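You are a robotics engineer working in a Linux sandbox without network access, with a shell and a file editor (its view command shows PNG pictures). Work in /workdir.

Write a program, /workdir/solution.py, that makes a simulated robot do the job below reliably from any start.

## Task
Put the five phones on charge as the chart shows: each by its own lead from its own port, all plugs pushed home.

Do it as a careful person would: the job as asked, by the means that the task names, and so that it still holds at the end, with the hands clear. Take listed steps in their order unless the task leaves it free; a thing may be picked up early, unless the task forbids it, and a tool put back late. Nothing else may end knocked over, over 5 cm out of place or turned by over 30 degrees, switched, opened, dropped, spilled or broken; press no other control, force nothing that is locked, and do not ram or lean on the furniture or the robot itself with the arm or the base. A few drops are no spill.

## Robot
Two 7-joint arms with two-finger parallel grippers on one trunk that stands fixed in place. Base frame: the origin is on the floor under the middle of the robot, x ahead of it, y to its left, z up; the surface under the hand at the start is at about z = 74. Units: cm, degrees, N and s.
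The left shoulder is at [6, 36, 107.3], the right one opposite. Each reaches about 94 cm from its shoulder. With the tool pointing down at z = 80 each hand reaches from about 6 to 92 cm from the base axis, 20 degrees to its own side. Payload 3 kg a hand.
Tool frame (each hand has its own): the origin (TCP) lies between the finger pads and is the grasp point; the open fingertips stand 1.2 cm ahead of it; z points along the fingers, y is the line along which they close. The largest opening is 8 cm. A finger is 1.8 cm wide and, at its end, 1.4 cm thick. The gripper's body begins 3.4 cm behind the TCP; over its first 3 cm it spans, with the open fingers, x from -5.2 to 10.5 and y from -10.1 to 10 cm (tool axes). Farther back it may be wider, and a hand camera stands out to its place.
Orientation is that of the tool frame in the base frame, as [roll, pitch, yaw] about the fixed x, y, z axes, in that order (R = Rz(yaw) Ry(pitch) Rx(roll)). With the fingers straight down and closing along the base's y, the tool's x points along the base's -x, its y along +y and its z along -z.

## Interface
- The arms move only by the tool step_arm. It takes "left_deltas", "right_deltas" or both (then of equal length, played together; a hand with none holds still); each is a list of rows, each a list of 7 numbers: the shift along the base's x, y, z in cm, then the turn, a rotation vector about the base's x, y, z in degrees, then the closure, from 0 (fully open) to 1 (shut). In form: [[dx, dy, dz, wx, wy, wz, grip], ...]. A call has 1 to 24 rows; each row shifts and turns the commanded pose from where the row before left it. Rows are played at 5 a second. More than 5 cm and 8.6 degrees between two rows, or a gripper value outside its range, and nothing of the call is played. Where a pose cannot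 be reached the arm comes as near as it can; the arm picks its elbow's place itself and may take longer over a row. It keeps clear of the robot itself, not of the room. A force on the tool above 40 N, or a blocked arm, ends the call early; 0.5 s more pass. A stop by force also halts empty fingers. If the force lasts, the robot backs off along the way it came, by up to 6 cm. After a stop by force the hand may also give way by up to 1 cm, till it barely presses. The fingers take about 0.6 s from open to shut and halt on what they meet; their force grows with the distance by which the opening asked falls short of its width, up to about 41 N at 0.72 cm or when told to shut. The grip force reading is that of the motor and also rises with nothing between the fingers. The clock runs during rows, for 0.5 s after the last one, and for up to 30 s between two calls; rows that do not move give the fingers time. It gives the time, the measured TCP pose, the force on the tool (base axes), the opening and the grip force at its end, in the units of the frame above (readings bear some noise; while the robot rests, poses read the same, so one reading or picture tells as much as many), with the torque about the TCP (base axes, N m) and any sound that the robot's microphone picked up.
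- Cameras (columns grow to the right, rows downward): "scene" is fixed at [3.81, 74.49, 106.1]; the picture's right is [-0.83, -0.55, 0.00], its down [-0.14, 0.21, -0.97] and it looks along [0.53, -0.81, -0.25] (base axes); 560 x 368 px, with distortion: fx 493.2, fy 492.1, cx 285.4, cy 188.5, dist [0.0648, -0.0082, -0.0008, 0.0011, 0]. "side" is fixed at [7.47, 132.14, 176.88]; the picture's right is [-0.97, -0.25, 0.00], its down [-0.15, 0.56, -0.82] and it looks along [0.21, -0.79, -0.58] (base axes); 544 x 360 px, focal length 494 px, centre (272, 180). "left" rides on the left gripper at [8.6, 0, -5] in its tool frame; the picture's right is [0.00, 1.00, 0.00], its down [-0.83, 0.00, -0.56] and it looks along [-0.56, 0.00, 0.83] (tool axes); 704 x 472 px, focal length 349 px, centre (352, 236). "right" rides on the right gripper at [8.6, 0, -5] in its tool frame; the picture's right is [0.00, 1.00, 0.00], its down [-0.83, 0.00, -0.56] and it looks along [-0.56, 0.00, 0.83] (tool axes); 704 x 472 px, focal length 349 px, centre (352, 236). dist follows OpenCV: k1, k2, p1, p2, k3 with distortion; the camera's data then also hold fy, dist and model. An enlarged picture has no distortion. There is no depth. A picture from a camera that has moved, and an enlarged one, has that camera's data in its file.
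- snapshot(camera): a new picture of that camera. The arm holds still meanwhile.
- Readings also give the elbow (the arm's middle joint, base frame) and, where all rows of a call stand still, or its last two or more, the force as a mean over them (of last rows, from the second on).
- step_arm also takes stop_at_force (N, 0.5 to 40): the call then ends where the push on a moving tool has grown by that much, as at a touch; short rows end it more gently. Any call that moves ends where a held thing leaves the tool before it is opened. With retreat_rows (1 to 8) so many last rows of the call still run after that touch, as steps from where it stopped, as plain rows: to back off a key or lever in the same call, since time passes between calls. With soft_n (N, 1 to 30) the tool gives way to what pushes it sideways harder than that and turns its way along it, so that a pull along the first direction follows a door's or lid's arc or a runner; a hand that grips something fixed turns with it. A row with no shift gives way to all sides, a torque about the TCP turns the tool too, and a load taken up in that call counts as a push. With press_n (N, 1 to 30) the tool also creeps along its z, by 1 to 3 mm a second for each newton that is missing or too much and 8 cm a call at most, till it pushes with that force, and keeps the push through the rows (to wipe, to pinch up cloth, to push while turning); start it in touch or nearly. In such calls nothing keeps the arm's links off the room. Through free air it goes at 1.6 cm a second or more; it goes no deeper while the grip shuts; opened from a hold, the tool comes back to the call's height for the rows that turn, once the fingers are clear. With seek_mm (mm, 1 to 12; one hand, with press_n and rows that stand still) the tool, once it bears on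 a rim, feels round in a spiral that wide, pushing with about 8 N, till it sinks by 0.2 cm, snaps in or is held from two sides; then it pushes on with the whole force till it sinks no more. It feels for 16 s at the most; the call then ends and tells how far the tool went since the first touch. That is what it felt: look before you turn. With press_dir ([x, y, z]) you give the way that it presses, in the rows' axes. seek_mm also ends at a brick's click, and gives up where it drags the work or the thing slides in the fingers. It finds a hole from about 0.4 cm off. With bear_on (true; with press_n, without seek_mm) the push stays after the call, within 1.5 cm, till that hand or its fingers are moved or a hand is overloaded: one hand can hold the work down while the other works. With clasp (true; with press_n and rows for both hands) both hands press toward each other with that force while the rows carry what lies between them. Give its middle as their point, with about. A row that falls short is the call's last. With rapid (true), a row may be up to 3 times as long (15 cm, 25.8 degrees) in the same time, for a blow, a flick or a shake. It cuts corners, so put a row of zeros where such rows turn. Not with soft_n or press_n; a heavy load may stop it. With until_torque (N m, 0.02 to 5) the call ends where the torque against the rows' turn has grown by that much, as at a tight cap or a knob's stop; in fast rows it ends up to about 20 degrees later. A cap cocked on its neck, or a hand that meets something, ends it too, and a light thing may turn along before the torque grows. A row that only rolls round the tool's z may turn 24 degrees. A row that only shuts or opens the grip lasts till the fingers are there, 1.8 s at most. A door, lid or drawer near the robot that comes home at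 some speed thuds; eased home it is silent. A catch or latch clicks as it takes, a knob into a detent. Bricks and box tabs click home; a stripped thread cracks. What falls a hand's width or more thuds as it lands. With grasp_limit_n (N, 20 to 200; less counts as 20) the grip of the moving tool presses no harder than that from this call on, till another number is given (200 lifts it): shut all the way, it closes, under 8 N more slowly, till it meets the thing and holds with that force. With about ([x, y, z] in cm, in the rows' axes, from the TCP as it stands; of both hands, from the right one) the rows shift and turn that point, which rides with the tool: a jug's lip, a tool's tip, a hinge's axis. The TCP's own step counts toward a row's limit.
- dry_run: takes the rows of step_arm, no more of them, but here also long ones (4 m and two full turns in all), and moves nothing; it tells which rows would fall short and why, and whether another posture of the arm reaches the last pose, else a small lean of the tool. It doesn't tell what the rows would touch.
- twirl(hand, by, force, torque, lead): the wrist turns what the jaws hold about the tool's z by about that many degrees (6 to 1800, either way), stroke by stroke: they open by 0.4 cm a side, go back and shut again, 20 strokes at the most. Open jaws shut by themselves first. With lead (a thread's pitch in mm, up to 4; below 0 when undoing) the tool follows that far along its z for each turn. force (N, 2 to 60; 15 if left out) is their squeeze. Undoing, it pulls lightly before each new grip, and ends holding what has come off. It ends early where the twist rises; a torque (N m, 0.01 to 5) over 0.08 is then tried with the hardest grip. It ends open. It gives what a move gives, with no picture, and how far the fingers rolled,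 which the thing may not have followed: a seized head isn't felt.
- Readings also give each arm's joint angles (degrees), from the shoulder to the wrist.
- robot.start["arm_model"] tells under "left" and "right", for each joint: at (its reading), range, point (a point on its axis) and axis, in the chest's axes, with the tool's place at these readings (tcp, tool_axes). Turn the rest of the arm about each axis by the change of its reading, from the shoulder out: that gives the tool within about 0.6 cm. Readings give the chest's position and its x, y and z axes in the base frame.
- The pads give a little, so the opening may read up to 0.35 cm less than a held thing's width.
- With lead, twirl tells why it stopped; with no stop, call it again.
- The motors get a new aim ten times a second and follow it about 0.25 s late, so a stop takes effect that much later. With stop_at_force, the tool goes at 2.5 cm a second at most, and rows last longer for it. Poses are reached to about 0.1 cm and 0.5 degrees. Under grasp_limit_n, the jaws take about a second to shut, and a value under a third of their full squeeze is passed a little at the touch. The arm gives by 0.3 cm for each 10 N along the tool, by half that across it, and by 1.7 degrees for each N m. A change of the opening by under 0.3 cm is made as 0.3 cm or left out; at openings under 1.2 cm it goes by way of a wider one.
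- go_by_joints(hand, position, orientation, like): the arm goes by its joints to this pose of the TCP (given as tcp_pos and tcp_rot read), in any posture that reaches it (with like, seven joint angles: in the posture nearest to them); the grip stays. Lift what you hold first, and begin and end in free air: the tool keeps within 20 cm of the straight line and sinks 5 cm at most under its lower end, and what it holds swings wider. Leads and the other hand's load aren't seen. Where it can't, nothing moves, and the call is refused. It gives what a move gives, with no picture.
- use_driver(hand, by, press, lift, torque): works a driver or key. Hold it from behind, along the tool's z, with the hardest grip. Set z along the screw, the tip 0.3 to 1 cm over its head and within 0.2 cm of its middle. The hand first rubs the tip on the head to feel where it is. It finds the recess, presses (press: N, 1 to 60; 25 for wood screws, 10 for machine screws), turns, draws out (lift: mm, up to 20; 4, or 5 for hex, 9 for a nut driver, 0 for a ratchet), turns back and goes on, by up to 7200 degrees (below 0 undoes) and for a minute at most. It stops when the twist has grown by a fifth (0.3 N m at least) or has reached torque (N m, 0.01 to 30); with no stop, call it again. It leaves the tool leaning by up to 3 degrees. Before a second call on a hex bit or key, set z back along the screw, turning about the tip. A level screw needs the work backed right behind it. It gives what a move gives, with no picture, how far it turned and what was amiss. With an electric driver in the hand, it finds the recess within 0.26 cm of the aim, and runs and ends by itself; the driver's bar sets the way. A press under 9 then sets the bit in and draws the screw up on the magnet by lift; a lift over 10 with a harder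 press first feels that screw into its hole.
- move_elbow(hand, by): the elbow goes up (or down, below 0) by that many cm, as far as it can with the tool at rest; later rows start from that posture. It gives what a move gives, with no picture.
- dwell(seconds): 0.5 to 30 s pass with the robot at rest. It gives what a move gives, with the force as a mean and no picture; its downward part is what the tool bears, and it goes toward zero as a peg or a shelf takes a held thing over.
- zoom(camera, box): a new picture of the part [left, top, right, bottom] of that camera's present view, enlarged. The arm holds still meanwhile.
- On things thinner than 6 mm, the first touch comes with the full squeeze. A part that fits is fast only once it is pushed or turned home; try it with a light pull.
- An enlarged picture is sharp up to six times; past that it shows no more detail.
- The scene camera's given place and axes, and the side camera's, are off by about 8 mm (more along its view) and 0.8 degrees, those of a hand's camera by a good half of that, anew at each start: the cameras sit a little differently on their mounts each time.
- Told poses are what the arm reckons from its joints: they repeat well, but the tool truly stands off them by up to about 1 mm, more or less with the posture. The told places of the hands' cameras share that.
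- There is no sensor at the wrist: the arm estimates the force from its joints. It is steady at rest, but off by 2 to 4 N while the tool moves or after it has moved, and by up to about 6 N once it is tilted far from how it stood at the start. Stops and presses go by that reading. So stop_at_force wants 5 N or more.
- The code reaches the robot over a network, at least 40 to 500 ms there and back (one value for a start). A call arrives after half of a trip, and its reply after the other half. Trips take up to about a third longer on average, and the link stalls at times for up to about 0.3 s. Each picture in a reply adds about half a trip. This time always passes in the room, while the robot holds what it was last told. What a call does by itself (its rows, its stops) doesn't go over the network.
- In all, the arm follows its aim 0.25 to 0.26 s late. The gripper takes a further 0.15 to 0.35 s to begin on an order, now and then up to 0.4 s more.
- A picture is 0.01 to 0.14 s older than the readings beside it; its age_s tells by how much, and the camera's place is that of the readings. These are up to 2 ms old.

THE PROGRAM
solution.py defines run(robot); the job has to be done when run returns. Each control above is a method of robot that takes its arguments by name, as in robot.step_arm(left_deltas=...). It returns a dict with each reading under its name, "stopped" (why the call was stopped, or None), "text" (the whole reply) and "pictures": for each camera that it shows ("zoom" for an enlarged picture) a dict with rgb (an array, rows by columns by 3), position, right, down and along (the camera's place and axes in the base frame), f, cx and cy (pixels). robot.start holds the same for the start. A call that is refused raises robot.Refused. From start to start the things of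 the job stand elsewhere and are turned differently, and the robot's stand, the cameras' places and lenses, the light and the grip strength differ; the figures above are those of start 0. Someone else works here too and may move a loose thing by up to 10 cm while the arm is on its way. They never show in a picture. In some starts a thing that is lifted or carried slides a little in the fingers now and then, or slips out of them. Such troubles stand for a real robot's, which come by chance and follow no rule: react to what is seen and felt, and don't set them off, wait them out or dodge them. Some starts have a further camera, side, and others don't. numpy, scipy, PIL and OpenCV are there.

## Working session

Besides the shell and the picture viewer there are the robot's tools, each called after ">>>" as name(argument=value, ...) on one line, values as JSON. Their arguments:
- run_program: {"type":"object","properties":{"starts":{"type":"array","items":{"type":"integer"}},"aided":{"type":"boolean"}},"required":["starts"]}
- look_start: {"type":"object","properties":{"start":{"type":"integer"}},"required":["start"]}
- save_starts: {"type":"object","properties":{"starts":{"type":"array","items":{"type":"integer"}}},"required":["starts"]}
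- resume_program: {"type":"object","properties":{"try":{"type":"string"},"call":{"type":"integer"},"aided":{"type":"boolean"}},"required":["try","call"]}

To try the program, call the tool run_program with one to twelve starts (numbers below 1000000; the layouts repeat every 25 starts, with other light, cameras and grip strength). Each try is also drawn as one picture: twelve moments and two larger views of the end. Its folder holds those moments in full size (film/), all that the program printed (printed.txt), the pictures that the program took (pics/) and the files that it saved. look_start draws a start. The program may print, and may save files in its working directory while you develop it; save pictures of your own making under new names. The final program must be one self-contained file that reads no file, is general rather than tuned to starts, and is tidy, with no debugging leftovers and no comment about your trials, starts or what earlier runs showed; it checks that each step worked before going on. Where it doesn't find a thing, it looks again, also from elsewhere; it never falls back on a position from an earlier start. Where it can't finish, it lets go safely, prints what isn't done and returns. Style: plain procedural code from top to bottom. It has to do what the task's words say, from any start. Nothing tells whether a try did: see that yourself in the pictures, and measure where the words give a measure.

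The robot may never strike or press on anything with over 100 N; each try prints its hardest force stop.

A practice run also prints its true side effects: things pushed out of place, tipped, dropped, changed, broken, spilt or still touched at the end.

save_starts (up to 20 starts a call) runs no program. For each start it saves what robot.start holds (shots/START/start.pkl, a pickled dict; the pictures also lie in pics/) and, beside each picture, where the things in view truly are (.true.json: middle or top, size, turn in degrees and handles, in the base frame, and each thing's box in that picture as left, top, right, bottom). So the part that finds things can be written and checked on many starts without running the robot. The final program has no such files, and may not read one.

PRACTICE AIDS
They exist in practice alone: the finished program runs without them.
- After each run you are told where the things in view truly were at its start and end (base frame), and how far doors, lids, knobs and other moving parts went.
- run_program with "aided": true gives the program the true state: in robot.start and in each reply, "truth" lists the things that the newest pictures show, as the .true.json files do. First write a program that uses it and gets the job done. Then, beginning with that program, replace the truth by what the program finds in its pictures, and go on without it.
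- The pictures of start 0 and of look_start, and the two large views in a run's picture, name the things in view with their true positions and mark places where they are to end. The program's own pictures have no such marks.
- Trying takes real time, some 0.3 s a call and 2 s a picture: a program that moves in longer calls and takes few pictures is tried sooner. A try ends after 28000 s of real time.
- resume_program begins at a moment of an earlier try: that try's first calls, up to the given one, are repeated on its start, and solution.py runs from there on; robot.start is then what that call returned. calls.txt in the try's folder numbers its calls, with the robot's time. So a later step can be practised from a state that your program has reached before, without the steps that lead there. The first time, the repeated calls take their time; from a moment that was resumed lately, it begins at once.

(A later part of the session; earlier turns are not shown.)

>>> resume_program(try="runs/031_start8317", call=603, aided=true)

```text
start 8317: the program ran to its end; ended at 1056 s after 18 calls; force stops 5, the hardest at 40 N; side effects: none; picture: runs/033_start8317/film.png
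truly, at the start (base frame, cm): blue charging lead middle [47.5, 5.3, 74.2]; blue flat plug middle [50.6, -20.8, 74.4], turned -173.0 degrees; blue oval plug middle [44.4, 31.3, 74.4], turned 7.0 degrees; pink charging lead middle [40.3, 2.6, 74.2]; pink flat plug middle [36.9, 28.0, 74.4], turned 1.0 degrees; pink oval plug middle [43.5, -22.6, 74.4], turned 170.0 degrees; white charging lead middle [35.5, -12.8, 74.3]; white flat plug middle [40.3, -38.6, 74.4], turned -171.0 degrees; white oval plug middle [31.0, 12.9, 74.4], turned 8.0 degrees; orange charging lead middle [40.6, -0.6, 74.3]; orange flat plug middle [43.1, 25.5, 74.4], turned -2.0 degrees; orange oval plug middle [37.1, -26.4, 74.5], turned 172.0 degrees; green charging lead middle [33.0, -4.1, 74.2]; green flat plug middle [33.7, 22.1, 74.4], turned 1.0 degrees; green oval plug middle [32.1, -30.1, 74.4], turned 178.0 degrees; teal cased phone middle [58.8, 14.9, 77.2], turned -90.0 degrees
truly, at the end (base frame, cm): blue charging lead middle [41.6, 2.3, 75.9]; blue flat plug middle [50.3, 4.7, 77.2], turned -90.0 degrees; blue oval plug middle [50.2, 14.9, 77.2], turned -89.0 degrees; pink charging lead middle [37.7, -10.9, 75.1]; pink flat plug middle [50.3, 1.1, 77.2], turned -90.0 degrees; pink oval plug middle [50.2, -19.8, 77.2], turned -90.0 degrees; white charging lead middle [40.4, 5.4, 75.8]; white flat plug middle [50.3, -2.5, 77.2], turned -90.0 degrees; white oval plug middle [50.2, 23.3, 77.2], turned -90.0 degrees; orange charging lead middle [42.2, -16.2, 76.2]; orange flat plug middle [50.3, -6.1, 77.1], turned -90.0 degrees; orange oval plug middle [50.2, -36.7, 77.2], turned -90.0 degrees; green charging lead middle [38.8, -14.3, 75.4]; green flat plug middle [50.3,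 -9.7, 77.2], turned -90.0 degrees; green oval plug middle [50.2, -28.2, 77.2], turned -91.0 degrees; yellow cased phone middle [58.8, -19.9, 77.2], turned -90.0 degrees
start [('blue fla', [50.3, 4.7, 77.2], -90.0, 90), ('pink fla', [50.3, 1.1, 77.2], -90.0, 91), ('white fl', [50.3, -2.5, 77.2], -90.0, 90), ('orange f', [50.2, -5.9, 77.2], -97.0, 91), ('green fl', [50.3, -9.7, 77.2], -90.0, 90)]
{'name': 'blue flat plug', 'centre': [50.3, 4.7, 77.2], 'size': [1.6, 0.9, 4.2], 'yaw': -90.0, 'tilt': 90, 'foot_top_z': [76.7, 77.7]}
20s [('blue fla', [50.3, 4.7, 77.2], -90.0, 90), ('pink fla', [50.3, 1.1, 77.2], -90.0, 91), ('white fl', [50.3, -2.5, 77.2], -90.0, 90), ('orange f', [50.2, -5.9, 77.2], -97.0, 91), ('green fl', [50.3, -9.7, 77.2], -90.0, 90)]
orange flat plug True
True None
1.52 None [-0.2, 2.0, 1.4]
t: 1027.7
left_tcp_pos: [50.02, -6.06, 77.93]
left_tcp_rot: [179.6, -0.6, 179.6]
left_force: [-22.5, 6.6, 6.6]
left_wrist_torque: [-0.04, -0.06, 0.21]
left_gripper_width: 1.5
left_gripper_force: 39.1
left_joint angles: [43.7, 37.2, 0.0, 112.1, 0.3, 31.6, 43.0]
left_elbow: [24.61, 18.29, 127.49]
righ None [ 0.14 -0.01  0.02 -0.2  -0.3   0.7 ]
pushed [('blue fla', [50.3, 4.7, 77.2], -90.0, 90), ('pink fla', [50.3, 1.1, 77.2], -90.0, 91), ('white fl', [50.3, -2.5, 77.2], -90.0, 90), ('orange f', [50.3, -6.1, 77.0], -90.0, 95), ('green fl', [50.3, -9.7, 77.2], -90.0, 90)]
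after [('blue fla', [50.3, 4.7, 77.2], -90.0, 90), ('pink fla', [50.3, 1.1, 77.2], -90.0, 91), ('white fl', [50.3, -2.5, 77.2], -90.0, 90), ('orange f', [50.3, -6.1, 77.1], -90.0, 94), ('green fl', [50.3, -9.7, 77.2], -90.0, 90)]
after20 [('blue fla', [50.3, 4.7, 77.2], -90.0, 90), ('pink fla', [50.3, 1.1, 77.2], -90.0, 91), ('white fl', [50.3, -2.5, 77.2], -90.0, 90), ('orange f', [50.3, -6.1, 77.1], -90.0, 94), ('green fl', [50.3, -9.7, 77.2], -90.0, 90)]
```

```bash
cd /workdir && cat > exp8.py <<'E'

def show(robot,tag):
    r=robot.snapshot(camera='left')
    print(tag,[(t['name'][:2],t['centre'],t.get('yaw'),t.get('tilt')) for t in r['truth'] if 'flat plug' in t['name']])
    return {t['name']:t for t in r['truth']}
def top(job,front):
    swing(job,'left',camera_over([front-1,-2.5,TABLE+24],-20))
    job.robot.zoom(camera='left',box=[176,80,528,316])
def run(robot):
    np.set_printoptions(precision=2,suppress=True)
    job=SimpleNamespace(robot=robot,reading=robot.dwell(seconds=0.5),closure={'left':0.0,'right':0.0},middle=-6.7)
    T=show(robot,'start')
    front=max(T[n]['centre'][0] for n in T if 'flat plug' in n)+1.2
    park(job,'right'); top(job,front)
    for k in range(5):
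        pose=pose_at([front-BODY-0.95-0.5,4.7-3.6*k,SOCKET_Z+0.75])
        approach(job,'left',raised(pose,TABLE+9),1.8) if k==0 else move(job,'left',raised(pose,TABLE+7))
        ok=move(job,'left',pose,pace=0.5,stop_at_force=8)
        w=set_opening(job,'left',0.7)
        p0=hand_pose(job,'left'); f0=job.reading['left_force']
        shift(job,'left',[1.2,0,0],0.1,stop_at_force=18); print(k,ok,w,job.reading.get('heard'),hand_pose(job,'left')-p0,f0,job.reading['left_force'])
        if k in(0,3): job.robot.zoom(camera='left',box=[205,274,498,470])
        shift(job,'left',[-0.4,0,0],0.5)
        set_opening(job,'left',1.8)
        move(job,'left',raised(hand_pose(job,'left'),TABLE+7),pace=2)
    withdraw(job,'left'); top(job,front)
    show(robot,'after')
E
python3 build.py final && cat exp8.py >> solution.py
```

```text
1421 lines
```

>>> resume_program(try="runs/031_start8317", call=603, aided=true)

```text
start 8317: the program ran to its end; ended at 1065 s after 48 calls; force stops 0; side effects: none; picture: runs/034_start8317/film.png
truly, at the start (base frame, cm): blue charging lead middle [47.5, 5.3, 74.2]; blue flat plug middle [50.6, -20.8, 74.4], turned -173.0 degrees; blue oval plug middle [44.4, 31.3, 74.4], turned 7.0 degrees; pink charging lead middle [40.3, 2.6, 74.2]; pink flat plug middle [36.9, 28.0, 74.4], turned 1.0 degrees; pink oval plug middle [43.5, -22.6, 74.4], turned 170.0 degrees; white charging lead middle [35.5, -12.8, 74.3]; white flat plug middle [40.3, -38.6, 74.4], turned -171.0 degrees; white oval plug middle [31.0, 12.9, 74.4], turned 8.0 degrees; orange charging lead middle [40.6, -0.6, 74.3]; orange flat plug middle [43.1, 25.5, 74.4], turned -2.0 degrees; orange oval plug middle [37.1, -26.4, 74.5], turned 172.0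 degrees; green charging lead middle [33.0, -4.1, 74.2]; green flat plug middle [33.7, 22.1, 74.4], turned 1.0 degrees; green oval plug middle [32.1, -30.1, 74.4], turned 178.0 degrees; teal cased phone middle [58.8, 14.9, 77.2], turned -90.0 degrees
truly, at the end (base frame, cm): blue charging lead middle [41.6, 2.3, 75.9]; blue flat plug middle [50.3, 4.7, 77.2], turned -90.0 degrees; blue oval plug middle [50.2, 14.9, 77.2], turned -89.0 degrees; pink charging lead middle [37.8, -10.9, 75.1]; pink flat plug middle [50.3, 1.1, 77.3], turned -90.0 degrees; pink oval plug middle [50.2, -19.8, 77.2], turned -90.0 degrees; white charging lead middle [40.4, 5.4, 75.8]; white flat plug middle [50.3, -2.5, 77.3], turned -90.0 degrees; white oval plug middle [50.2, 23.3, 77.2], turned -89.0 degrees; orange charging lead middle [42.2, -16.2, 76.2]; orange flat plug middle [50.3, -6.1, 77.1], turned -90.0 degrees; orange oval plug middle [50.2, -36.7, 77.2], turned -90.0 degrees; green charging lead middle [38.8, -14.3, 75.4]; green flat plug middle [50.3, -9.7, 77.2], turned -90.0 degrees; green oval plug middle [50.2, -28.2, 77.2], turned -91.0 degrees; yellow cased phone middle [58.8, -19.9, 77.2], turned -90.0 degrees
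start [('bl', [50.3, 4.7, 77.2], -90.0, 90), ('pi', [50.3, 1.1, 77.2], -90.0, 91), ('wh', [50.3, -2.5, 77.2], -90.0, 90), ('or', [50.2, -5.9, 77.2], -97.0, 91), ('gr', [50.3, -9.7, 77.2], -90.0, 90)]
0 True 0.78 None [ 0.67  0.01 -0.04 -0.   -0.5   0.2 ] [-0.1, 1.0, 1.0] [-14.4, 2.9, 2.4]
1 True 0.78 None [ 0.71  0.05 -0.08 -0.   -0.3   0.1 ] [-0.5, 0.2, 0.3] [-12.3, 2.9, 0.9]
2 True 0.81 None [ 0.7   0.01 -0.04  0.   -0.4   0.2 ] [-2.5, 0.8, 1.2] [-14.6, 3.5, 2.5]
3 True 0.64 None [ 0.57 -0.02 -0.18 -0.1  -0.5   0.3 ] [0.0, 1.8, 1.7] [-15.1, 3.3, 2.7]
4 True 0.74 None [ 0.63  0.01 -0.11 -0.1  -0.5   0.3 ] [-2.7, 0.3, 0.3] [-13.6, 4.0, 4.6]
after [('bl', [50.3, 4.7, 77.2], -90.0, 90), ('pi', [50.3, 1.1, 77.3], -90.0, 88), ('wh', [50.3, -2.5, 77.3], -90.0, 88), ('or', [50.3, -6.1, 77.1], -90.0, 95), ('gr', [50.3, -9.7, 77.2], -90.0, 91)]
```

>>> resume_program(try="runs/031_start7400", call=340, aided=true)

```text
start 7400: the program ran to its end; ended at 660 s after 48 calls; force stops 0; side effects: none; picture: runs/035_start7400/film.png
truly, at the start (base frame, cm): blue charging lead middle [52.0, 7.6, 74.2]; blue flat plug middle [50.7, -18.7, 74.4], turned 177.0 degrees; blue oval plug middle [53.3, 33.7, 74.4], turned -3.0 degrees; pink charging lead middle [55.3, -6.3, 74.2]; pink flat plug middle [54.8, 20.0, 74.4], turned 1.0 degrees; pink oval plug middle [55.8, -32.5, 74.4], turned -179.0 degrees; white charging lead middle [33.7, -3.3, 74.2]; white flat plug middle [36.2, -29.5, 74.4], turned -175.0 degrees; white oval plug middle [31.3, 22.8, 74.4], turned 5.0 degrees; orange charging lead middle [41.0, -19.9, 74.2]; orange flat plug middle [39.2, 6.4, 74.4], turned 4.0 degrees; orange oval plug middle [42.9, -46.0, 74.4], turned -176.0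 degrees; green charging lead middle [31.9, -17.9, 74.2]; green flat plug middle [29.9, 8.3, 74.4], turned 10.0 degrees; green oval plug middle [32.2, -44.1, 74.4], turned 180.0 degrees; teal cased phone middle [63.8, 14.9, 77.2], turned -90.0 degrees
truly, at the end (base frame, cm): blue charging lead middle [46.6, 7.0, 75.5]; blue flat plug middle [55.3, 4.7, 77.2], turned -90.0 degrees; blue oval plug middle [55.2, 14.9, 77.2], turned -90.0 degrees; pink charging lead middle [48.1, -7.3, 76.1]; pink flat plug middle [55.3, 1.1, 77.2], turned -90.0 degrees; pink oval plug middle [54.9, -19.8, 77.2], turned -90.0 degrees; white charging lead middle [43.4, 9.0, 75.2]; white flat plug middle [55.3, -2.5, 77.2], turned -90.0 degrees; white oval plug middle [55.2, 23.4, 77.2], turned -90.0 degrees; orange charging lead middle [44.9, -18.8, 75.1]; orange flat plug middle [55.2, -6.0, 77.0], turned -92.0 degrees; orange oval plug middle [55.2, -36.6, 77.2], turned -90.0 degrees; green charging lead middle [44.6, -14.0, 75.3]; green flat plug middle [55.3, -9.7, 77.1], turned -90.0 degrees; green oval plug middle [55.2, -28.2, 77.2], turned -90.0 degrees; yellow cased phone middle [63.5, -19.9, 77.2], turned -90.0 degrees
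start [('bl', [55.1, 4.6, 77.2], -87.0, 90), ('pi', [55.3, 1.1, 77.2], -90.0, 91), ('wh', [55.3, -2.5, 77.2], -90.0, 90), ('or', [55.3, -6.1, 77.2], -90.0, 90), ('gr', [55.3, -9.7, 77.2], -90.0, 90)]
0 True 0.77 None [ 0.68  0.03 -0.2  -0.1  -0.5   0.3 ] [0.5, -0.3, -1.3] [-12.0, 3.7, 1.0]
1 True 0.77 None [ 0.61 -0.03 -0.07 -0.1  -0.6  -0.1 ] [-0.5, 1.5, -0.2] [-15.1, 4.4, 2.1]
2 True 0.7 None [ 0.61  0.02 -0.11 -0.1  -0.1  -0.1 ] [2.1, 1.3, 0.2] [-12.3, 3.4, 0.6]
3 True 0.69 None [ 0.54  0.02 -0.01  0.   -0.4   0.  ] [0.4, 3.1, 2.1] [-3.2, 1.7, 1.4]
4 True 0.67 None [ 0.55 -0.06 -0.13 -0.1  -0.4   0.2 ] [0.8, 1.8, -0.1] [-14.5, 4.0, 2.1]
after [('bl', [55.3, 4.7, 77.2], -90.0, 90), ('pi', [55.3, 1.1, 77.2], -90.0, 92), ('wh', [55.3, -2.5, 77.2], -90.0, 90), ('or', [55.2, -6.0, 77.0], -92.0, 96), ('gr', [55.3, -9.7, 77.1], -90.0, 93)]
```

```bash
cd /workdir && ls runs/034_start8317/pics runs/035_start7400/pics | grep png | tr '\n' ' '; python3 - <<'E'
import glob,numpy as np
from PIL import Image
rows=[]
for d in('034_start8317','035_start7400'):
    fs=sorted(glob.glob(f'runs/{d}/pics/*zoom.png'))[-4:]
    rows.append([Image.open(f).convert('RGB').resize((704,472)) for f in fs])
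im=np.vstack([np.hstack([rows[0][k],rows[1][k]]) for k in (0,2,3)])
Image.fromarray(im).save('view/a.png')
E
```

```text
659_right.png 661_left.png 664_zoom.png 671_zoom.png 694_zoom.png 707_zoom.png 708_left.png 387_right.png 389_left.png 392_zoom.png 399_zoom.png 422_zoom.png 436_zoom.png 437_left.png 
```

View /workdir/view/a.png

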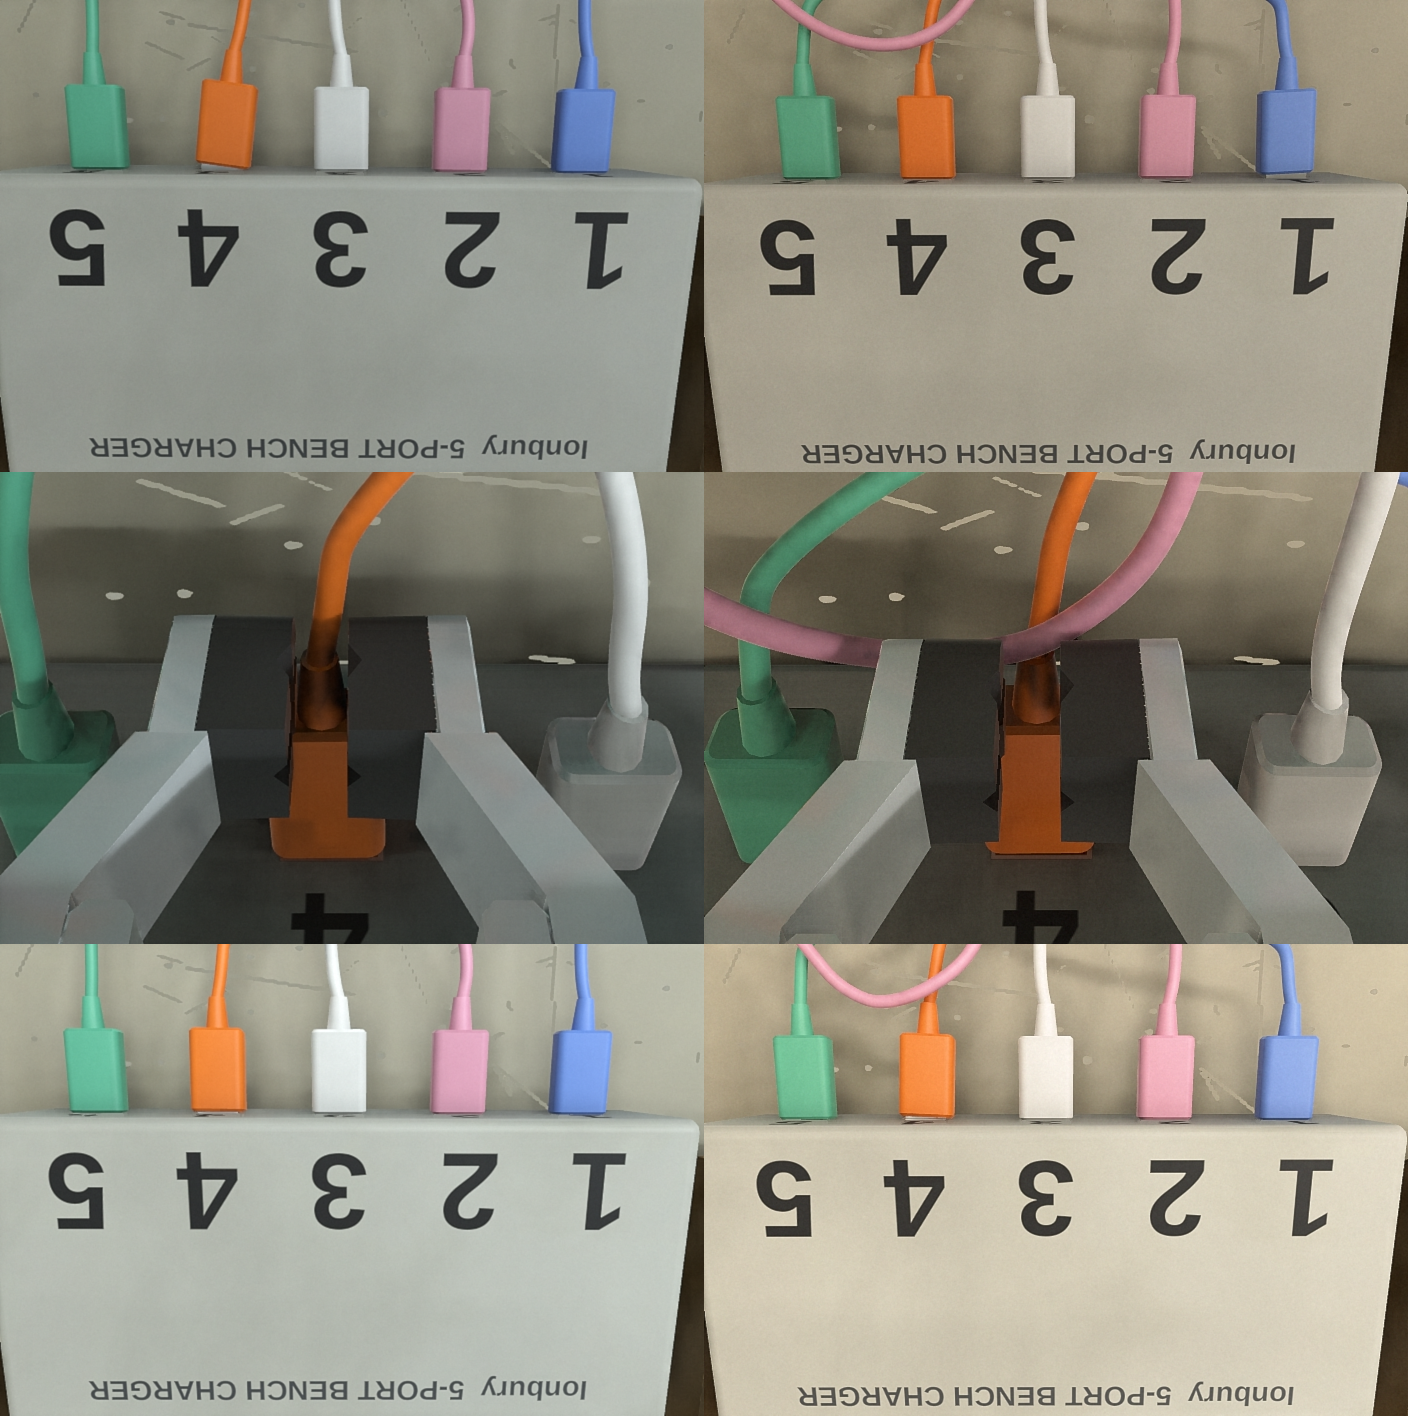

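```bash
cd /workdir && cat ed.py && grep -n "held=True\|held=False" src/*.py dev.py && cat > exp8.py <<'E'

import pickle
def run(robot):
    job=new_job(SimpleNamespace(start=dict(pictures={h:dict(f=349,cx=352,cy=236) for h in HANDS})))
    job.robot=robot; job.reading=robot.dwell(seconds=0.5); job.middle=-6.7
    T={t['name']:t for h in HANDS for t in robot.snapshot(camera=h)['truth']}
    job.front=front=max(T[n]['centre'][0] for n in T if 'flat plug' in n)+1.2
    calibrate_cameras(job); print(job.mount)
    Y=dict(zip([(l,k) for k in PLUGS for l in LEAD_TONES],[4.7,1.1,-2.5,-6.1,-9.7,14.9,-19.9,23.3,-36.7,-28.3]))
    out=[]
    for end in sorted(Y,key=lambda e:-Y[e]):
        s=np.array([front,Y[end],SOCKET_Z]); hand=hands_for(s)[0]
        ok=approach(job,hand,pose_at(s+[0,-3.6*SIDE[hand],14.4],-90*SIDE[hand]),8.0)
        f,cx,cy=349,352,236
        r=robot.zoom(camera=hand,box=[int(v) for v in(cx-0.25*f,cy-0.51*f,cx+0.25*f,cy-0.17*f)])
        pic=corrected(r['pictures']['zoom'],job.mount[hand])
        out.append((end,s,pic,r['truth'])); print(end,ok)
    pickle.dump(out,open('seat.pkl','wb'))
E
python3 build.py final && cat exp8.py >> solution.py
```

```text
import re
def sub(path, old, new, count=1):
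    s=open(path).read()
    assert s.count(old)>=1, (path, old[:60])
    open(path,'w').write(s.replace(old,new,count))
def subfn(path, name, new):
    s=open(path).read()
    m=re.search(r'^def '+name+r'\(.*?(?=^\n\n|\Z)', s, re.S|re.M)
    assert m, name
    open(path,'w').write(s[:m.start()]+new.strip('\n')+'\n'+s[m.end():])
src/b_motion.py:94:def picture(job, hand, held=False):
src/f_handle.py:372:    pic = picture(job, hand, held=True)
src/f_handle.py:402:    pic = picture(job, hand, held=True)
src/f_handle.py:406:        pic = picture(job, hand, held=True)
src/f_handle.py:445:    pics = [picture(job, hand, held=True) for pose in (ready + [-0.6, 0, 0.5, 0, 0, 0], ready)
dev.py:43:def _pic(r,job,hand,held=False):
1421 lines
```

>>> resume_program(try="runs/031_start8317", call=603, aided=true)

```text
start 8317: the program ran to its end; ended at 1047 s after 61 calls; force stops 0; side effects: none; picture: runs/036_start8317/film.png
truly, at the start (base frame, cm): blue charging lead middle [47.5, 5.3, 74.2]; blue flat plug middle [50.6, -20.8, 74.4], turned -173.0 degrees; blue oval plug middle [44.4, 31.3, 74.4], turned 7.0 degrees; pink charging lead middle [40.3, 2.6, 74.2]; pink flat plug middle [36.9, 28.0, 74.4], turned 1.0 degrees; pink oval plug middle [43.5, -22.6, 74.4], turned 170.0 degrees; white charging lead middle [35.5, -12.8, 74.3]; white flat plug middle [40.3, -38.6, 74.4], turned -171.0 degrees; white oval plug middle [31.0, 12.9, 74.4], turned 8.0 degrees; orange charging lead middle [40.6, -0.6, 74.3]; orange flat plug middle [43.1, 25.5, 74.4], turned -2.0 degrees; orange oval plug middle [37.1, -26.4, 74.5], turned 172.0 degrees; green charging lead middle [33.0, -4.1, 74.2]; green flat plug middle [33.7, 22.1, 74.4], turned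 1.0 degrees; green oval plug middle [32.1, -30.1, 74.4], turned 178.0 degrees; teal cased phone middle [58.8, 14.9, 77.2], turned -90.0 degrees
truly, at the end (base frame, cm): blue charging lead middle [41.4, 2.4, 75.9]; blue flat plug middle [50.3, 4.7, 77.2], turned -90.0 degrees; blue oval plug middle [50.2, 14.9, 77.2], turned -89.0 degrees; pink charging lead middle [37.7, -10.8, 75.1]; pink flat plug middle [50.3, 1.1, 77.2], turned -90.0 degrees; pink oval plug middle [50.2, -19.8, 77.2], turned -90.0 degrees; white charging lead middle [40.4, 5.4, 75.8]; white flat plug middle [50.3, -2.5, 77.2], turned -90.0 degrees; white oval plug middle [50.2, 23.3, 77.2], turned -90.0 degrees; orange charging lead middle [42.2, -16.1, 76.2]; orange flat plug middle [50.2, -5.9, 77.2], turned -97.0 degrees; orange oval plug middle [50.2, -36.7, 77.2], turned -91.0 degrees; green charging lead middle [38.8, -14.3, 75.4]; green flat plug middle [50.3, -9.7, 77.2], turned -90.0 degrees; green oval plug middle [50.2, -28.2, 77.2], turned -91.0 degrees; grey cased phone middle [58.8, -36.7, 77.2], turned -90.0 degrees
{'left': array([0., 0., 0., 0.]), 'right': array([0., 0., 0., 0.])}
('white', 'oval') True
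('blue', 'oval') True
('blue', 'flat') True
('pink', 'flat') True
('white', 'flat') True
('orange', 'flat') True
('green', 'flat') True
('pink', 'oval') True
('green', 'oval') True
('orange', 'oval') True
```

>>> resume_program(try="runs/031_start7400", call=340, aided=true)

```text
start 7400: the program ran to its end; ended at 645 s after 61 calls; force stops 0; side effects: none; picture: runs/037_start7400/film.png
truly, at the start (base frame, cm): blue charging lead middle [52.0, 7.6, 74.2]; blue flat plug middle [50.7, -18.7, 74.4], turned 177.0 degrees; blue oval plug middle [53.3, 33.7, 74.4], turned -3.0 degrees; pink charging lead middle [55.3, -6.3, 74.2]; pink flat plug middle [54.8, 20.0, 74.4], turned 1.0 degrees; pink oval plug middle [55.8, -32.5, 74.4], turned -179.0 degrees; white charging lead middle [33.7, -3.3, 74.2]; white flat plug middle [36.2, -29.5, 74.4], turned -175.0 degrees; white oval plug middle [31.3, 22.8, 74.4], turned 5.0 degrees; orange charging lead middle [41.0, -19.9, 74.2]; orange flat plug middle [39.2, 6.4, 74.4], turned 4.0 degrees; orange oval plug middle [42.9, -46.0, 74.4], turned -176.0 degrees; green charging lead middle [31.9, -17.9, 74.2]; green flat plug middle [29.9, 8.3, 74.4], turned 10.0 degrees; green oval plug middle [32.2, -44.1, 74.4], turned 180.0 degrees; teal cased phone middle [63.8, 14.9, 77.2], turned -90.0 degrees
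truly, at the end (base frame, cm): blue charging lead middle [47.8, 7.2, 75.5]; blue flat plug middle [55.1, 4.6, 77.2], turned -87.0 degrees; blue oval plug middle [55.2, 14.9, 77.2], turned -90.0 degrees; pink charging lead middle [48.1, -7.7, 76.1]; pink flat plug middle [55.3, 1.1, 77.2], turned -90.0 degrees; pink oval plug middle [54.9, -19.8, 77.2], turned -90.0 degrees; white charging lead middle [43.4, 8.9, 75.3]; white flat plug middle [55.3, -2.5, 77.2], turned -90.0 degrees; white oval plug middle [55.2, 23.4, 77.2], turned -90.0 degrees; orange charging lead middle [45.0, -18.6, 75.2]; orange flat plug middle [55.3, -6.1, 77.2], turned -90.0 degrees; orange oval plug middle [55.2, -36.6, 77.2], turned -90.0 degrees; green charging lead middle [44.6, -13.9, 75.5]; green flat plug middle [55.3, -9.7, 77.2], turned -90.0 degrees; green oval plug middle [55.2, -28.2, 77.2], turned -90.0 degrees; grey cased phone middle [63.8, -36.7, 77.2], turned -90.0 degrees
{'left': array([0., 0., 0., 0.]), 'right': array([0., 0., 0., 0.])}
('white', 'oval') True
('blue', 'oval') True
('blue', 'flat') True
('pink', 'flat') True
('white', 'flat') True
('orange', 'flat') True
('green', 'flat') True
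('pink', 'oval') True
('green', 'oval') True
('orange', 'oval') True
```

```bash
cd /workdir && python3 - <<'E'
import glob,pickle,numpy as np
from PIL import Image
import solution as S
ims=[]
for f in sorted(glob.glob('runs/03[67]*/seat.pkl')):
    for end,s,pic,t in pickle.load(open(f,'rb')):
        pts=S.grid_points(s[0]+np.arange(1,-4,-0.015),s[1]+np.arange(2.1,-2.1,-0.015),77.6)
        ims.append(np.nan_to_num(S.sample(pic['rgb'],S.project(pic,pts))).astype(np.uint8))
Image.fromarray(np.vstack([np.hstack(ims[k:k+5]) for k in range(0,20,5)])).save('view/a.png')
E
```

```text
(no output)
```

View /workdir/view/a.png

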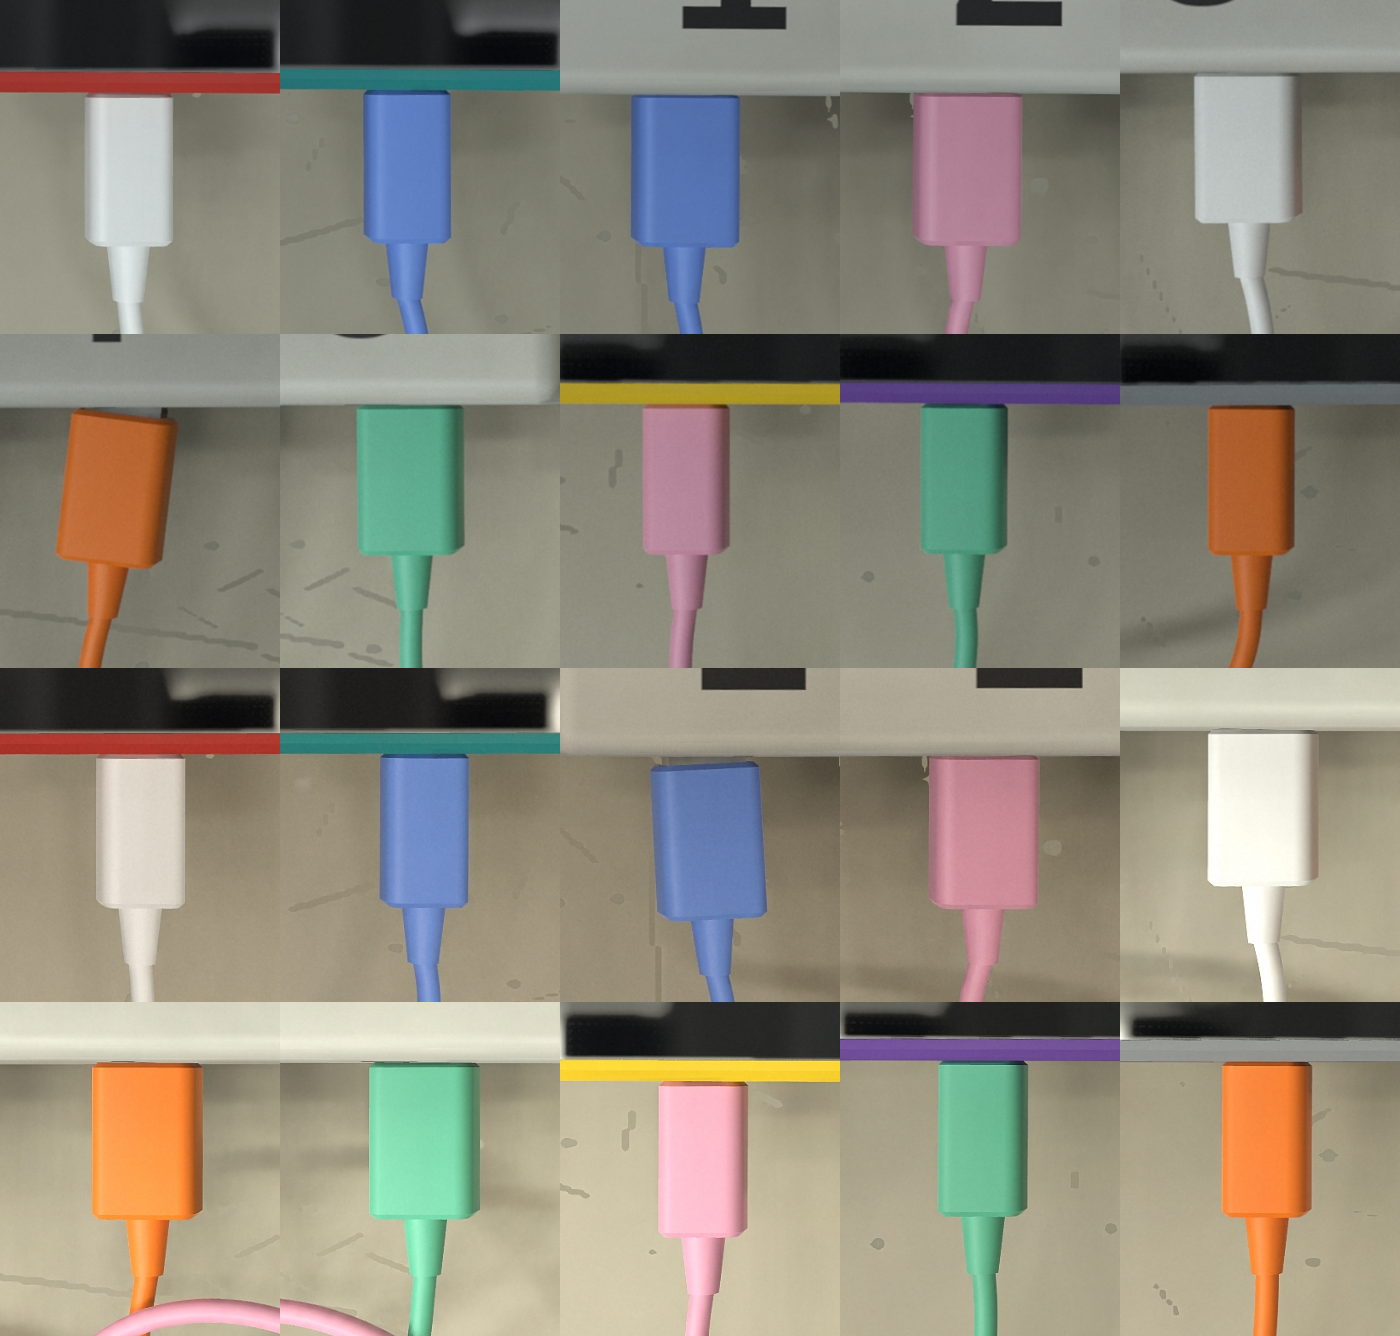

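```bash
cd /workdir && python3 - <<'E'
import glob,pickle,numpy as np,cv2
import solution as S
from solution import *
def prof(pic,s,across):
    xs=np.arange(-3.9,0.6,0.01)
    strip=np.log(sample(pic['rgb'],project(pic,laid_out(s+0.4*UP,0,xs,across)))+12)
    slope=np.gradient(cv2.GaussianBlur(strip,(0,0),2.0),axis=0)*100
    return xs,np.linalg.norm(np.nanmedian(slope,axis=1),axis=1)
from scipy.signal import find_peaks
for f in sorted(glob.glob('runs/03[67]*/seat.pkl')):
    for end,s,pic,t in pickle.load(open(f,'rb')):
        h=PLUGS[end[1]]['width']/2
        out=[]
        for ac in (np.linspace(-h,h,60),np.r_[np.linspace(h+.5,h+1.3,40),-np.linspace(h+.5,h+1.3,40)]):
            xs,p=prof(pic,s,ac); k=find_peaks(p,height=0.35)[0]; out.append(' '.join(f'{xs[i]:.2f}:{p[i]:.1f}' for i in k))
        print(end,' | '.join(out))
E
```

```text
('white', 'oval') -2.69:1.6 -2.63:0.7 -0.45:15.9 -0.40:15.0 -0.24:3.3 -0.08:12.5 -0.01:22.8 0.45:0.4 | -0.38:18.7 -0.24:2.4 -0.08:12.6 -0.01:27.5 0.29:0.7 0.42:3.0 0.55:6.9
('blue', 'oval') -2.65:2.0 -2.58:1.1 -0.42:15.3 -0.35:6.1 -0.19:3.4 0.03:23.2 | -1.22:0.4 -0.33:14.3 -0.18:2.0 -0.03:10.3 0.04:27.9 0.16:0.6 0.33:1.3 0.45:3.9 0.53:11.6
('blue', 'flat') -2.70:3.9 -2.64:1.2 -0.47:9.5 -0.41:14.2 -0.32:1.5 -0.26:1.4 -0.19:0.7 -0.08:1.1 0.57:18.8 | -1.28:0.4 -1.22:0.4 -0.91:0.6 -0.86:0.6 -0.78:0.5 -0.43:8.0 -0.30:1.3 -0.25:1.3 -0.07:0.9
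('pink', 'flat') -2.68:2.5 -2.62:0.9 -0.44:10.5 -0.38:9.1 -0.19:1.6 -0.05:0.7 -0.01:0.7 | -1.31:0.9 -1.26:0.9 -1.12:0.4 -0.96:0.4 -0.88:0.8 -0.84:0.7 -0.77:0.6 -0.71:0.4 -0.39:14.4 -0.26:1.4 -0.19:1.2 -0.03:0.9
('white', 'flat') -2.34:3.9 -0.14:10.8 -0.06:5.0 0.02:1.2 0.06:1.3 0.14:0.9 0.28:1.3 | -3.32:0.4 -1.11:0.5 -1.07:0.6 -1.03:0.5 -0.95:0.4 -0.59:1.2 -0.17:0.5 -0.08:11.1 0.04:1.2 0.14:0.8 0.26:1.1
('orange', 'flat') -3.55:0.5 -3.53:0.5 -3.51:0.5 -3.49:0.5 -3.41:0.5 -2.47:1.3 -2.40:0.7 -0.25:4.0 -0.21:3.8 -0.19:3.7 -0.09:14.0 0.02:0.8 0.07:0.8 0.13:0.7 0.26:1.2 | -3.15:0.5 -1.17:0.5 -1.11:0.6 -0.96:0.4 -0.79:0.4 -0.75:0.4 -0.64:0.9 -0.58:1.0 -0.51:0.5 -0.18:0.4 -0.09:10.9 0.08:1.0 0.14:0.8 0.27:1.2
('green', 'flat') -2.31:3.7 -2.25:2.1 -0.12:12.2 -0.06:18.0 0.06:1.4 0.20:0.8 0.32:1.2 | -1.10:0.4 -1.07:0.4 -1.02:0.5 -0.79:0.5 -0.71:0.8 -0.63:0.7 -0.57:0.7 -0.52:0.5 -0.05:10.7 0.06:1.1 0.11:1.1 0.31:1.1
('pink', 'oval') -2.24:1.0 -0.11:13.2 -0.04:10.2 0.11:2.9 0.31:25.6 0.40:0.5 0.45:0.4 | -0.56:0.4 -0.48:0.5 -0.04:13.8 0.11:2.5 0.18:0.5 0.31:28.1 0.43:0.4 0.51:0.9
('green', 'oval') -2.29:1.8 -2.23:2.1 -0.11:18.6 -0.04:13.0 0.11:1.8 0.30:22.2 | -0.58:0.5 -0.51:0.7 -0.43:0.4 -0.03:8.8 0.11:1.3 0.32:21.5 0.43:0.6
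('orange', 'oval') -3.40:0.6 -3.35:0.6 -3.32:0.6 -3.26:0.5 -3.24:0.5 -3.14:0.4 -3.10:0.4 -2.31:6.4 -2.25:4.9 -0.13:18.3 -0.07:25.5 0.09:0.4 0.29:24.3 | -3.80:0.5 -3.71:0.7 -3.67:0.6 -3.45:0.4 -3.35:0.7 -3.27:0.4 -0.57:0.5 -0.52:0.6 -0.06:2.3 0.10:0.5 0.28:27.1 0.40:0.7 0.51:1.1 0.57:0.4
('white', 'oval') -2.59:2.8 -2.53:1.5 -0.35:15.4 -0.28:19.8 -0.13:4.0 0.02:13.8 0.08:27.7 0.21:0.9 0.45:0.5 0.53:0.4 | -1.15:0.4 -0.28:19.1 -0.13:3.4 0.02:16.3 0.09:28.8 0.19:0.6 0.31:0.5 0.41:1.8 0.55:4.5
('blue', 'oval') -2.59:3.7 -2.53:2.5 -0.35:17.9 -0.28:6.5 -0.12:4.2 0.03:11.7 0.10:29.1 0.49:0.6 | -1.18:0.4 -0.67:0.4 -0.28:15.0 -0.12:3.4 0.02:11.7 0.09:26.4 0.21:0.5 0.34:0.6 0.39:0.6 0.47:0.8 0.55:0.9
('blue', 'flat') -2.77:3.4 -2.70:1.1 -0.53:6.4 -0.50:7.5 -0.44:6.3 -0.42:6.4 -0.32:9.5 -0.23:1.9 -0.08:0.9 0.01:0.7 | -3.86:0.5 -3.46:1.0 -2.30:0.4 -1.41:0.4 -1.38:0.5 -1.20:0.4 -0.97:0.4 -0.86:0.5 -0.84:0.5 -0.75:0.5 -0.72:0.4 -0.32:6.8 -0.20:1.5 0.02:0.5
('pink', 'flat') -3.63:0.5 -3.55:0.9 -3.50:0.6 -2.60:3.7 -2.55:1.9 -0.37:10.8 -0.31:7.8 -0.11:1.7 0.01:0.6 | -3.45:0.4 -3.41:0.5 -2.27:0.4 -2.13:0.4 -1.45:0.5 -1.39:0.8 -1.35:0.6 -1.33:0.5 -1.26:0.7 -1.17:0.4 -1.14:0.4 -1.09:0.4 -1.07:0.4 -0.89:0.4 -0.81:0.4 -0.73:0.7 -0.68:0.5 -0.60:0.5 -0.51:0.4 -0.39:0.4 -0.31:14.8 -0.19:1.3 -0.12:1.3 0.02:0.4
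('white', 'flat') -3.55:0.5 -3.50:0.5 -3.39:1.2 -3.32:0.5 -2.26:7.1 0.02:15.4 0.09:7.1 0.11:6.7 0.24:1.0 0.31:1.2 0.47:0.9 | -3.29:0.9 -3.24:1.0 -3.22:0.9 -0.99:0.4 -0.94:0.4 -0.61:0.5 -0.54:1.2 -0.49:1.0 -0.10:0.4 -0.01:0.6 0.07:11.3 0.24:1.2 0.34:0.8 0.46:0.8 0.50:0.8
('orange', 'flat') -3.86:0.4 -3.80:0.5 -3.60:2.7 -3.47:0.4 -3.41:0.4 -3.39:0.6 -3.30:0.4 -2.26:10.2 -2.19:7.6 0.02:14.8 0.10:23.7 0.27:1.4 0.47:0.9 | -3.84:1.5 -3.63:0.9 -1.63:0.4 -1.60:0.5 -1.54:0.6 -1.24:0.6 -0.94:0.4 -0.87:0.5 -0.48:1.3 -0.08:0.5 -0.00:1.2 0.08:10.1 0.13:6.0 0.23:1.2 0.28:1.2 0.38:0.8 0.49:1.2
('green', 'flat') -2.25:4.2 -2.19:2.7 0.03:16.3 0.11:22.2 0.24:1.6 0.52:0.6 | -3.65:1.0 -2.12:0.5 -2.09:0.6 -2.05:0.5 -2.03:0.5 -1.76:0.6 -0.77:0.4 -0.49:1.5 -0.36:0.7 -0.07:0.4 0.02:0.4 0.10:12.5 0.24:1.3 0.29:1.2 0.37:0.6 0.49:0.8
('pink', 'oval') -2.52:1.8 -2.46:1.6 -0.26:16.1 -0.18:13.2 -0.02:4.9 0.05:0.6 0.19:32.1 0.32:0.5 | -0.69:0.5 -0.17:14.7 -0.02:3.8 0.05:0.6 0.19:26.6
('green', 'oval') -2.21:4.3 -2.14:3.6 0.07:18.7 0.13:13.9 0.30:2.8 0.50:31.6 | -0.46:0.4 0.13:11.9 0.29:2.5 0.50:34.4
('orange', 'oval') -2.22:9.8 -2.16:8.2 0.04:17.7 0.11:25.2 0.28:1.3 0.48:31.2 | 0.09:2.9 0.13:4.9 0.28:1.3 0.48:29.7
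```

```bash
cd /workdir && python3 - <<'E'
from ed import sub, subfn
import re
sub('src/a_head.py','''hole=(1.34, 0.58), rim=0.06),''','''hole=(1.34, 0.58), rim=0.06, border=0.0),''')
sub('src/a_head.py','''hole=(0.98, 0.40), rim=0.06)}''','''hole=(0.98, 0.40), rim=0.06, border=0.37)}''')
sub('src/a_head.py','''TRIES = 12
''','''TRIES, PRESSES = 12, 2
SNUG = 0.07
HELD_BOX, SEAT_BOX = (-0.42, 0.11, 0.42, 0.67), (-0.25, -0.51, 0.25, -0.17)
''')
subfn('src/b_motion.py','picture','''
def enlarged(job, hand, box):
    """A part of a hand camera's view, given in focal lengths from its centre."""
    f, cx, cy = (job.lens[hand][key] for key in ("f", "cx", "cy"))
    pixels = [int(centre + f * side) for centre, side in zip((cx, cy, cx, cy), box)]
    return job.robot.zoom(camera=hand, box=pixels)["pictures"]["zoom"]


def picture(job, hand, box=None):
    """A picture of a hand's camera, whole or enlarged, with its mount error taken out."""
    pic = enlarged(job, hand, box) if box else job.robot.snapshot(camera=hand)["pictures"][hand]
    turn = Rotation.from_matrix(np.array([pic[axis] for axis in AXES]).T @ CAMERA_AXES)
    pose = tool_pose(pic["position"] - turn.apply(CAMERA_AT), turn)
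    return corrected(dict(pic, table=job.table[hand], pose=pose), job.mount[hand])
''')
subfn('src/b_motion.py','pad_pictures','''
def pad_pictures(job, hand):
    """Enlarged pictures of a hand's two open pads."""
    return [enlarged(job, hand, (middle - 0.31, 0.18, middle + 0.31, 0.6)) for middle in (-0.42, 0.42)]
''')
s=open('src/f_handle.py').read().replace('held=True','HELD_BOX'); open('src/f_handle.py','w').write(s)
sub('dev.py','def _pic(r,job,hand,held=False)','def _pic(r,job,hand,box=None)')
sub('src/g_run.py','''# ---------------------------------------------------------------- the job
''','''# ---------------------------------------------------------------- checking the seats

def seat_gap(pic, socket, kind):
    """How far a plug's body stands off its socket's face, in a picture taken along that face. The face is found by
    the strongest edge beside the plug: the charger's own, or that of the phone's screen within its border."""
    step, half = 0.01, PLUGS[kind]["width"] / 2
    along, across = np.arange(-4.4, 0.8, step), np.arange(-half - 1.3, half + 1.3, step)
    top = np.nan_to_num(sample(pic["rgb"], project(pic, laid_out(socket + 0.4 * UP, 0, along, across))))
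    top = cv2.GaussianBlur(np.log(top + 12), (0, 0), 1.5)
    body, beside = top[:, np.abs(across) < half - 0.1], np.median(top[:, np.abs(across) > half + 0.5], axis=1)
    edges = np.linalg.norm(np.gradient(beside, axis=0), axis=1) * (along > -0.8)
    face = edges.argmax() - int(PLUGS[kind]["border"] / step)
    inside = face - int(0.8 * BODY / step)
    plug, table = np.median(body[inside:inside + 60], axis=(0, 1)), np.median(beside[:inside], axis=0)
    alike = np.linalg.norm(body - plug, axis=2) < np.linalg.norm(body - table, axis=2)
    back = inside - np.median(np.cumprod(alike[inside::-1], axis=0).sum(0))
    return float((face - back) * step - BODY)


def look_at_seats(job):
    """Notes for each seated plug how far it stands out."""
    for end in sorted(job.seated, key=lambda end: job.sockets[end][1]):
        socket = job.sockets[end]
        hand = hands_for(socket)[0]
        pose = pose_at(socket + [0, -3.6 * SIDE[hand], 14.4], -90 * SIDE[hand])
        seen = approach(job, hand, pose, FULL_OPENING)
        job.gaps[end] = seat_gap(picture(job, hand, SEAT_BOX), socket, end[1]) if seen else np.inf


def press_home(job, end):
    """Takes a plug that a tug on its lead has eased out by its sides, and pushes it in again."""
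    pose = pose_at(job.sockets[end] + [-BODY / 2 - GRIP_BACK - 0.1, 0, 0.75])
    hand = hands_for(pose)[0]
    job.pressed[end] += 1
    if (approach(job, hand, raised(pose, TABLE + 9), PLUGS[end[1]]["width"] + 0.6)
            and move(job, hand, pose, pace=0.5, stop_at_force=8)):
        set_opening(job, hand, 0.0)
        if held_kind(job, hand, 0.1):
            push(job, hand, 1.5, 20)
        set_opening(job, hand, PLUGS[end[1]]["width"] + 0.6)
        shift(job, hand, [-0.4, 0, 0], 0.5)
    withdraw(job, hand)


# ---------------------------------------------------------------- the job
''')
sub('src/g_run.py','''drops={hand: [] for hand in HANDS})''','''gaps={}, pressed=Counter(), drops={hand: [] for hand in HANDS})''')
sub('src/g_run.py','''        else:
            return


def run''','''        else:
            look_at_seats(job)
            proud = [end for end in sorted(job.seated) if job.gaps[end] > SNUG and job.pressed[end] < PRESSES]
            if not proud:
                return
            for end in proud:
                press_home(job, end)


def run''')
sub('src/g_run.py','''till every plug is in or has been given up''','''till every plug is home or has been given up''')
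sub('src/g_run.py','''    for lead, kind in job.sockets:
        if (lead, kind) not in job.seated:
            print(f"Not done: the {kind} plug of the {lead} lead is not in its socket.")''','''    for hand in HANDS:
        park(job, hand)
    for lead, kind in job.sockets:
        if (lead, kind) not in job.seated or job.gaps[lead, kind] > 2 * SNUG:
            print(f"Not done: the {kind} plug of the {lead} lead is not home in its socket.")''')
sub('dev.py',"hook('square_up'","""def _gap(r,pic,socket,kind):
    t=[(n,t['centre'][0],t['yaw'],t['tilt']) for n,t in DEV.job.robot.last.items() if kind in n and abs(t['centre'][1]-socket[1])<1]
    say('GAP %.3f'%r,t); keep(f'g{DEV.calls:03d}',(pic,socket,kind,t))
hook('seat_gap',after=_gap)
hook('press_home',before=lambda job,end: (say('PRESS',end),setattr(DEV,'touch',pose_at(job.sockets[end]+[-1.5,0,0.75]))))
hook('square_up'""")
sub('dev.py',"'real',round(time.time()-t0))","'real',round(time.time()-t0),'pressed',dict(job.pressed),'gaps',np.array(list(job.gaps.values())))")
E
cat > exp8.py <<'E'

def _go(robot):
    job=DEV.job=_new_job(SimpleNamespace(start=dict(pictures={h:robot.snapshot(camera=h)['pictures'][h] for h in HANDS})))
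    job.robot=Spy(robot); job.reading=robot.dwell(seconds=0.5); job.middle=-6.7
    T={t['name']:t for h in HANDS for t in robot.snapshot(camera=h)['truth']}
    job.front=front=max(T[n]['centre'][0] for n in T if 'flat plug' in n)+1.2
    y0=T['white flat plug']['centre'][1]+2.5; job.middle+=y0
    for h in HANDS: set_opening(job,h,8.0)
    calibrate_cameras(job); print(job.mount)
    Y=dict(zip([(l,k) for k in PLUGS for l in LEAD_TONES],[4.7,1.1,-2.5,-6.1,-9.7,14.9,-19.9,23.3,-36.7,-28.3]))
    job.sockets={e:np.array([front,y0+y,SOCKET_Z]) for e,y in Y.items()}; job.seated=set(Y)
    while True:
        look_at_seats(job)
        proud = [end for end in sorted(job.seated) if job.gaps[end] > SNUG and job.pressed[end] < PRESSES]
        if not proud: break
        for end in proud: press_home(job, end)
    for h in HANDS: park(job,h)
E
python3 build.py dev exp8.py
```

```text
1594 lines
```

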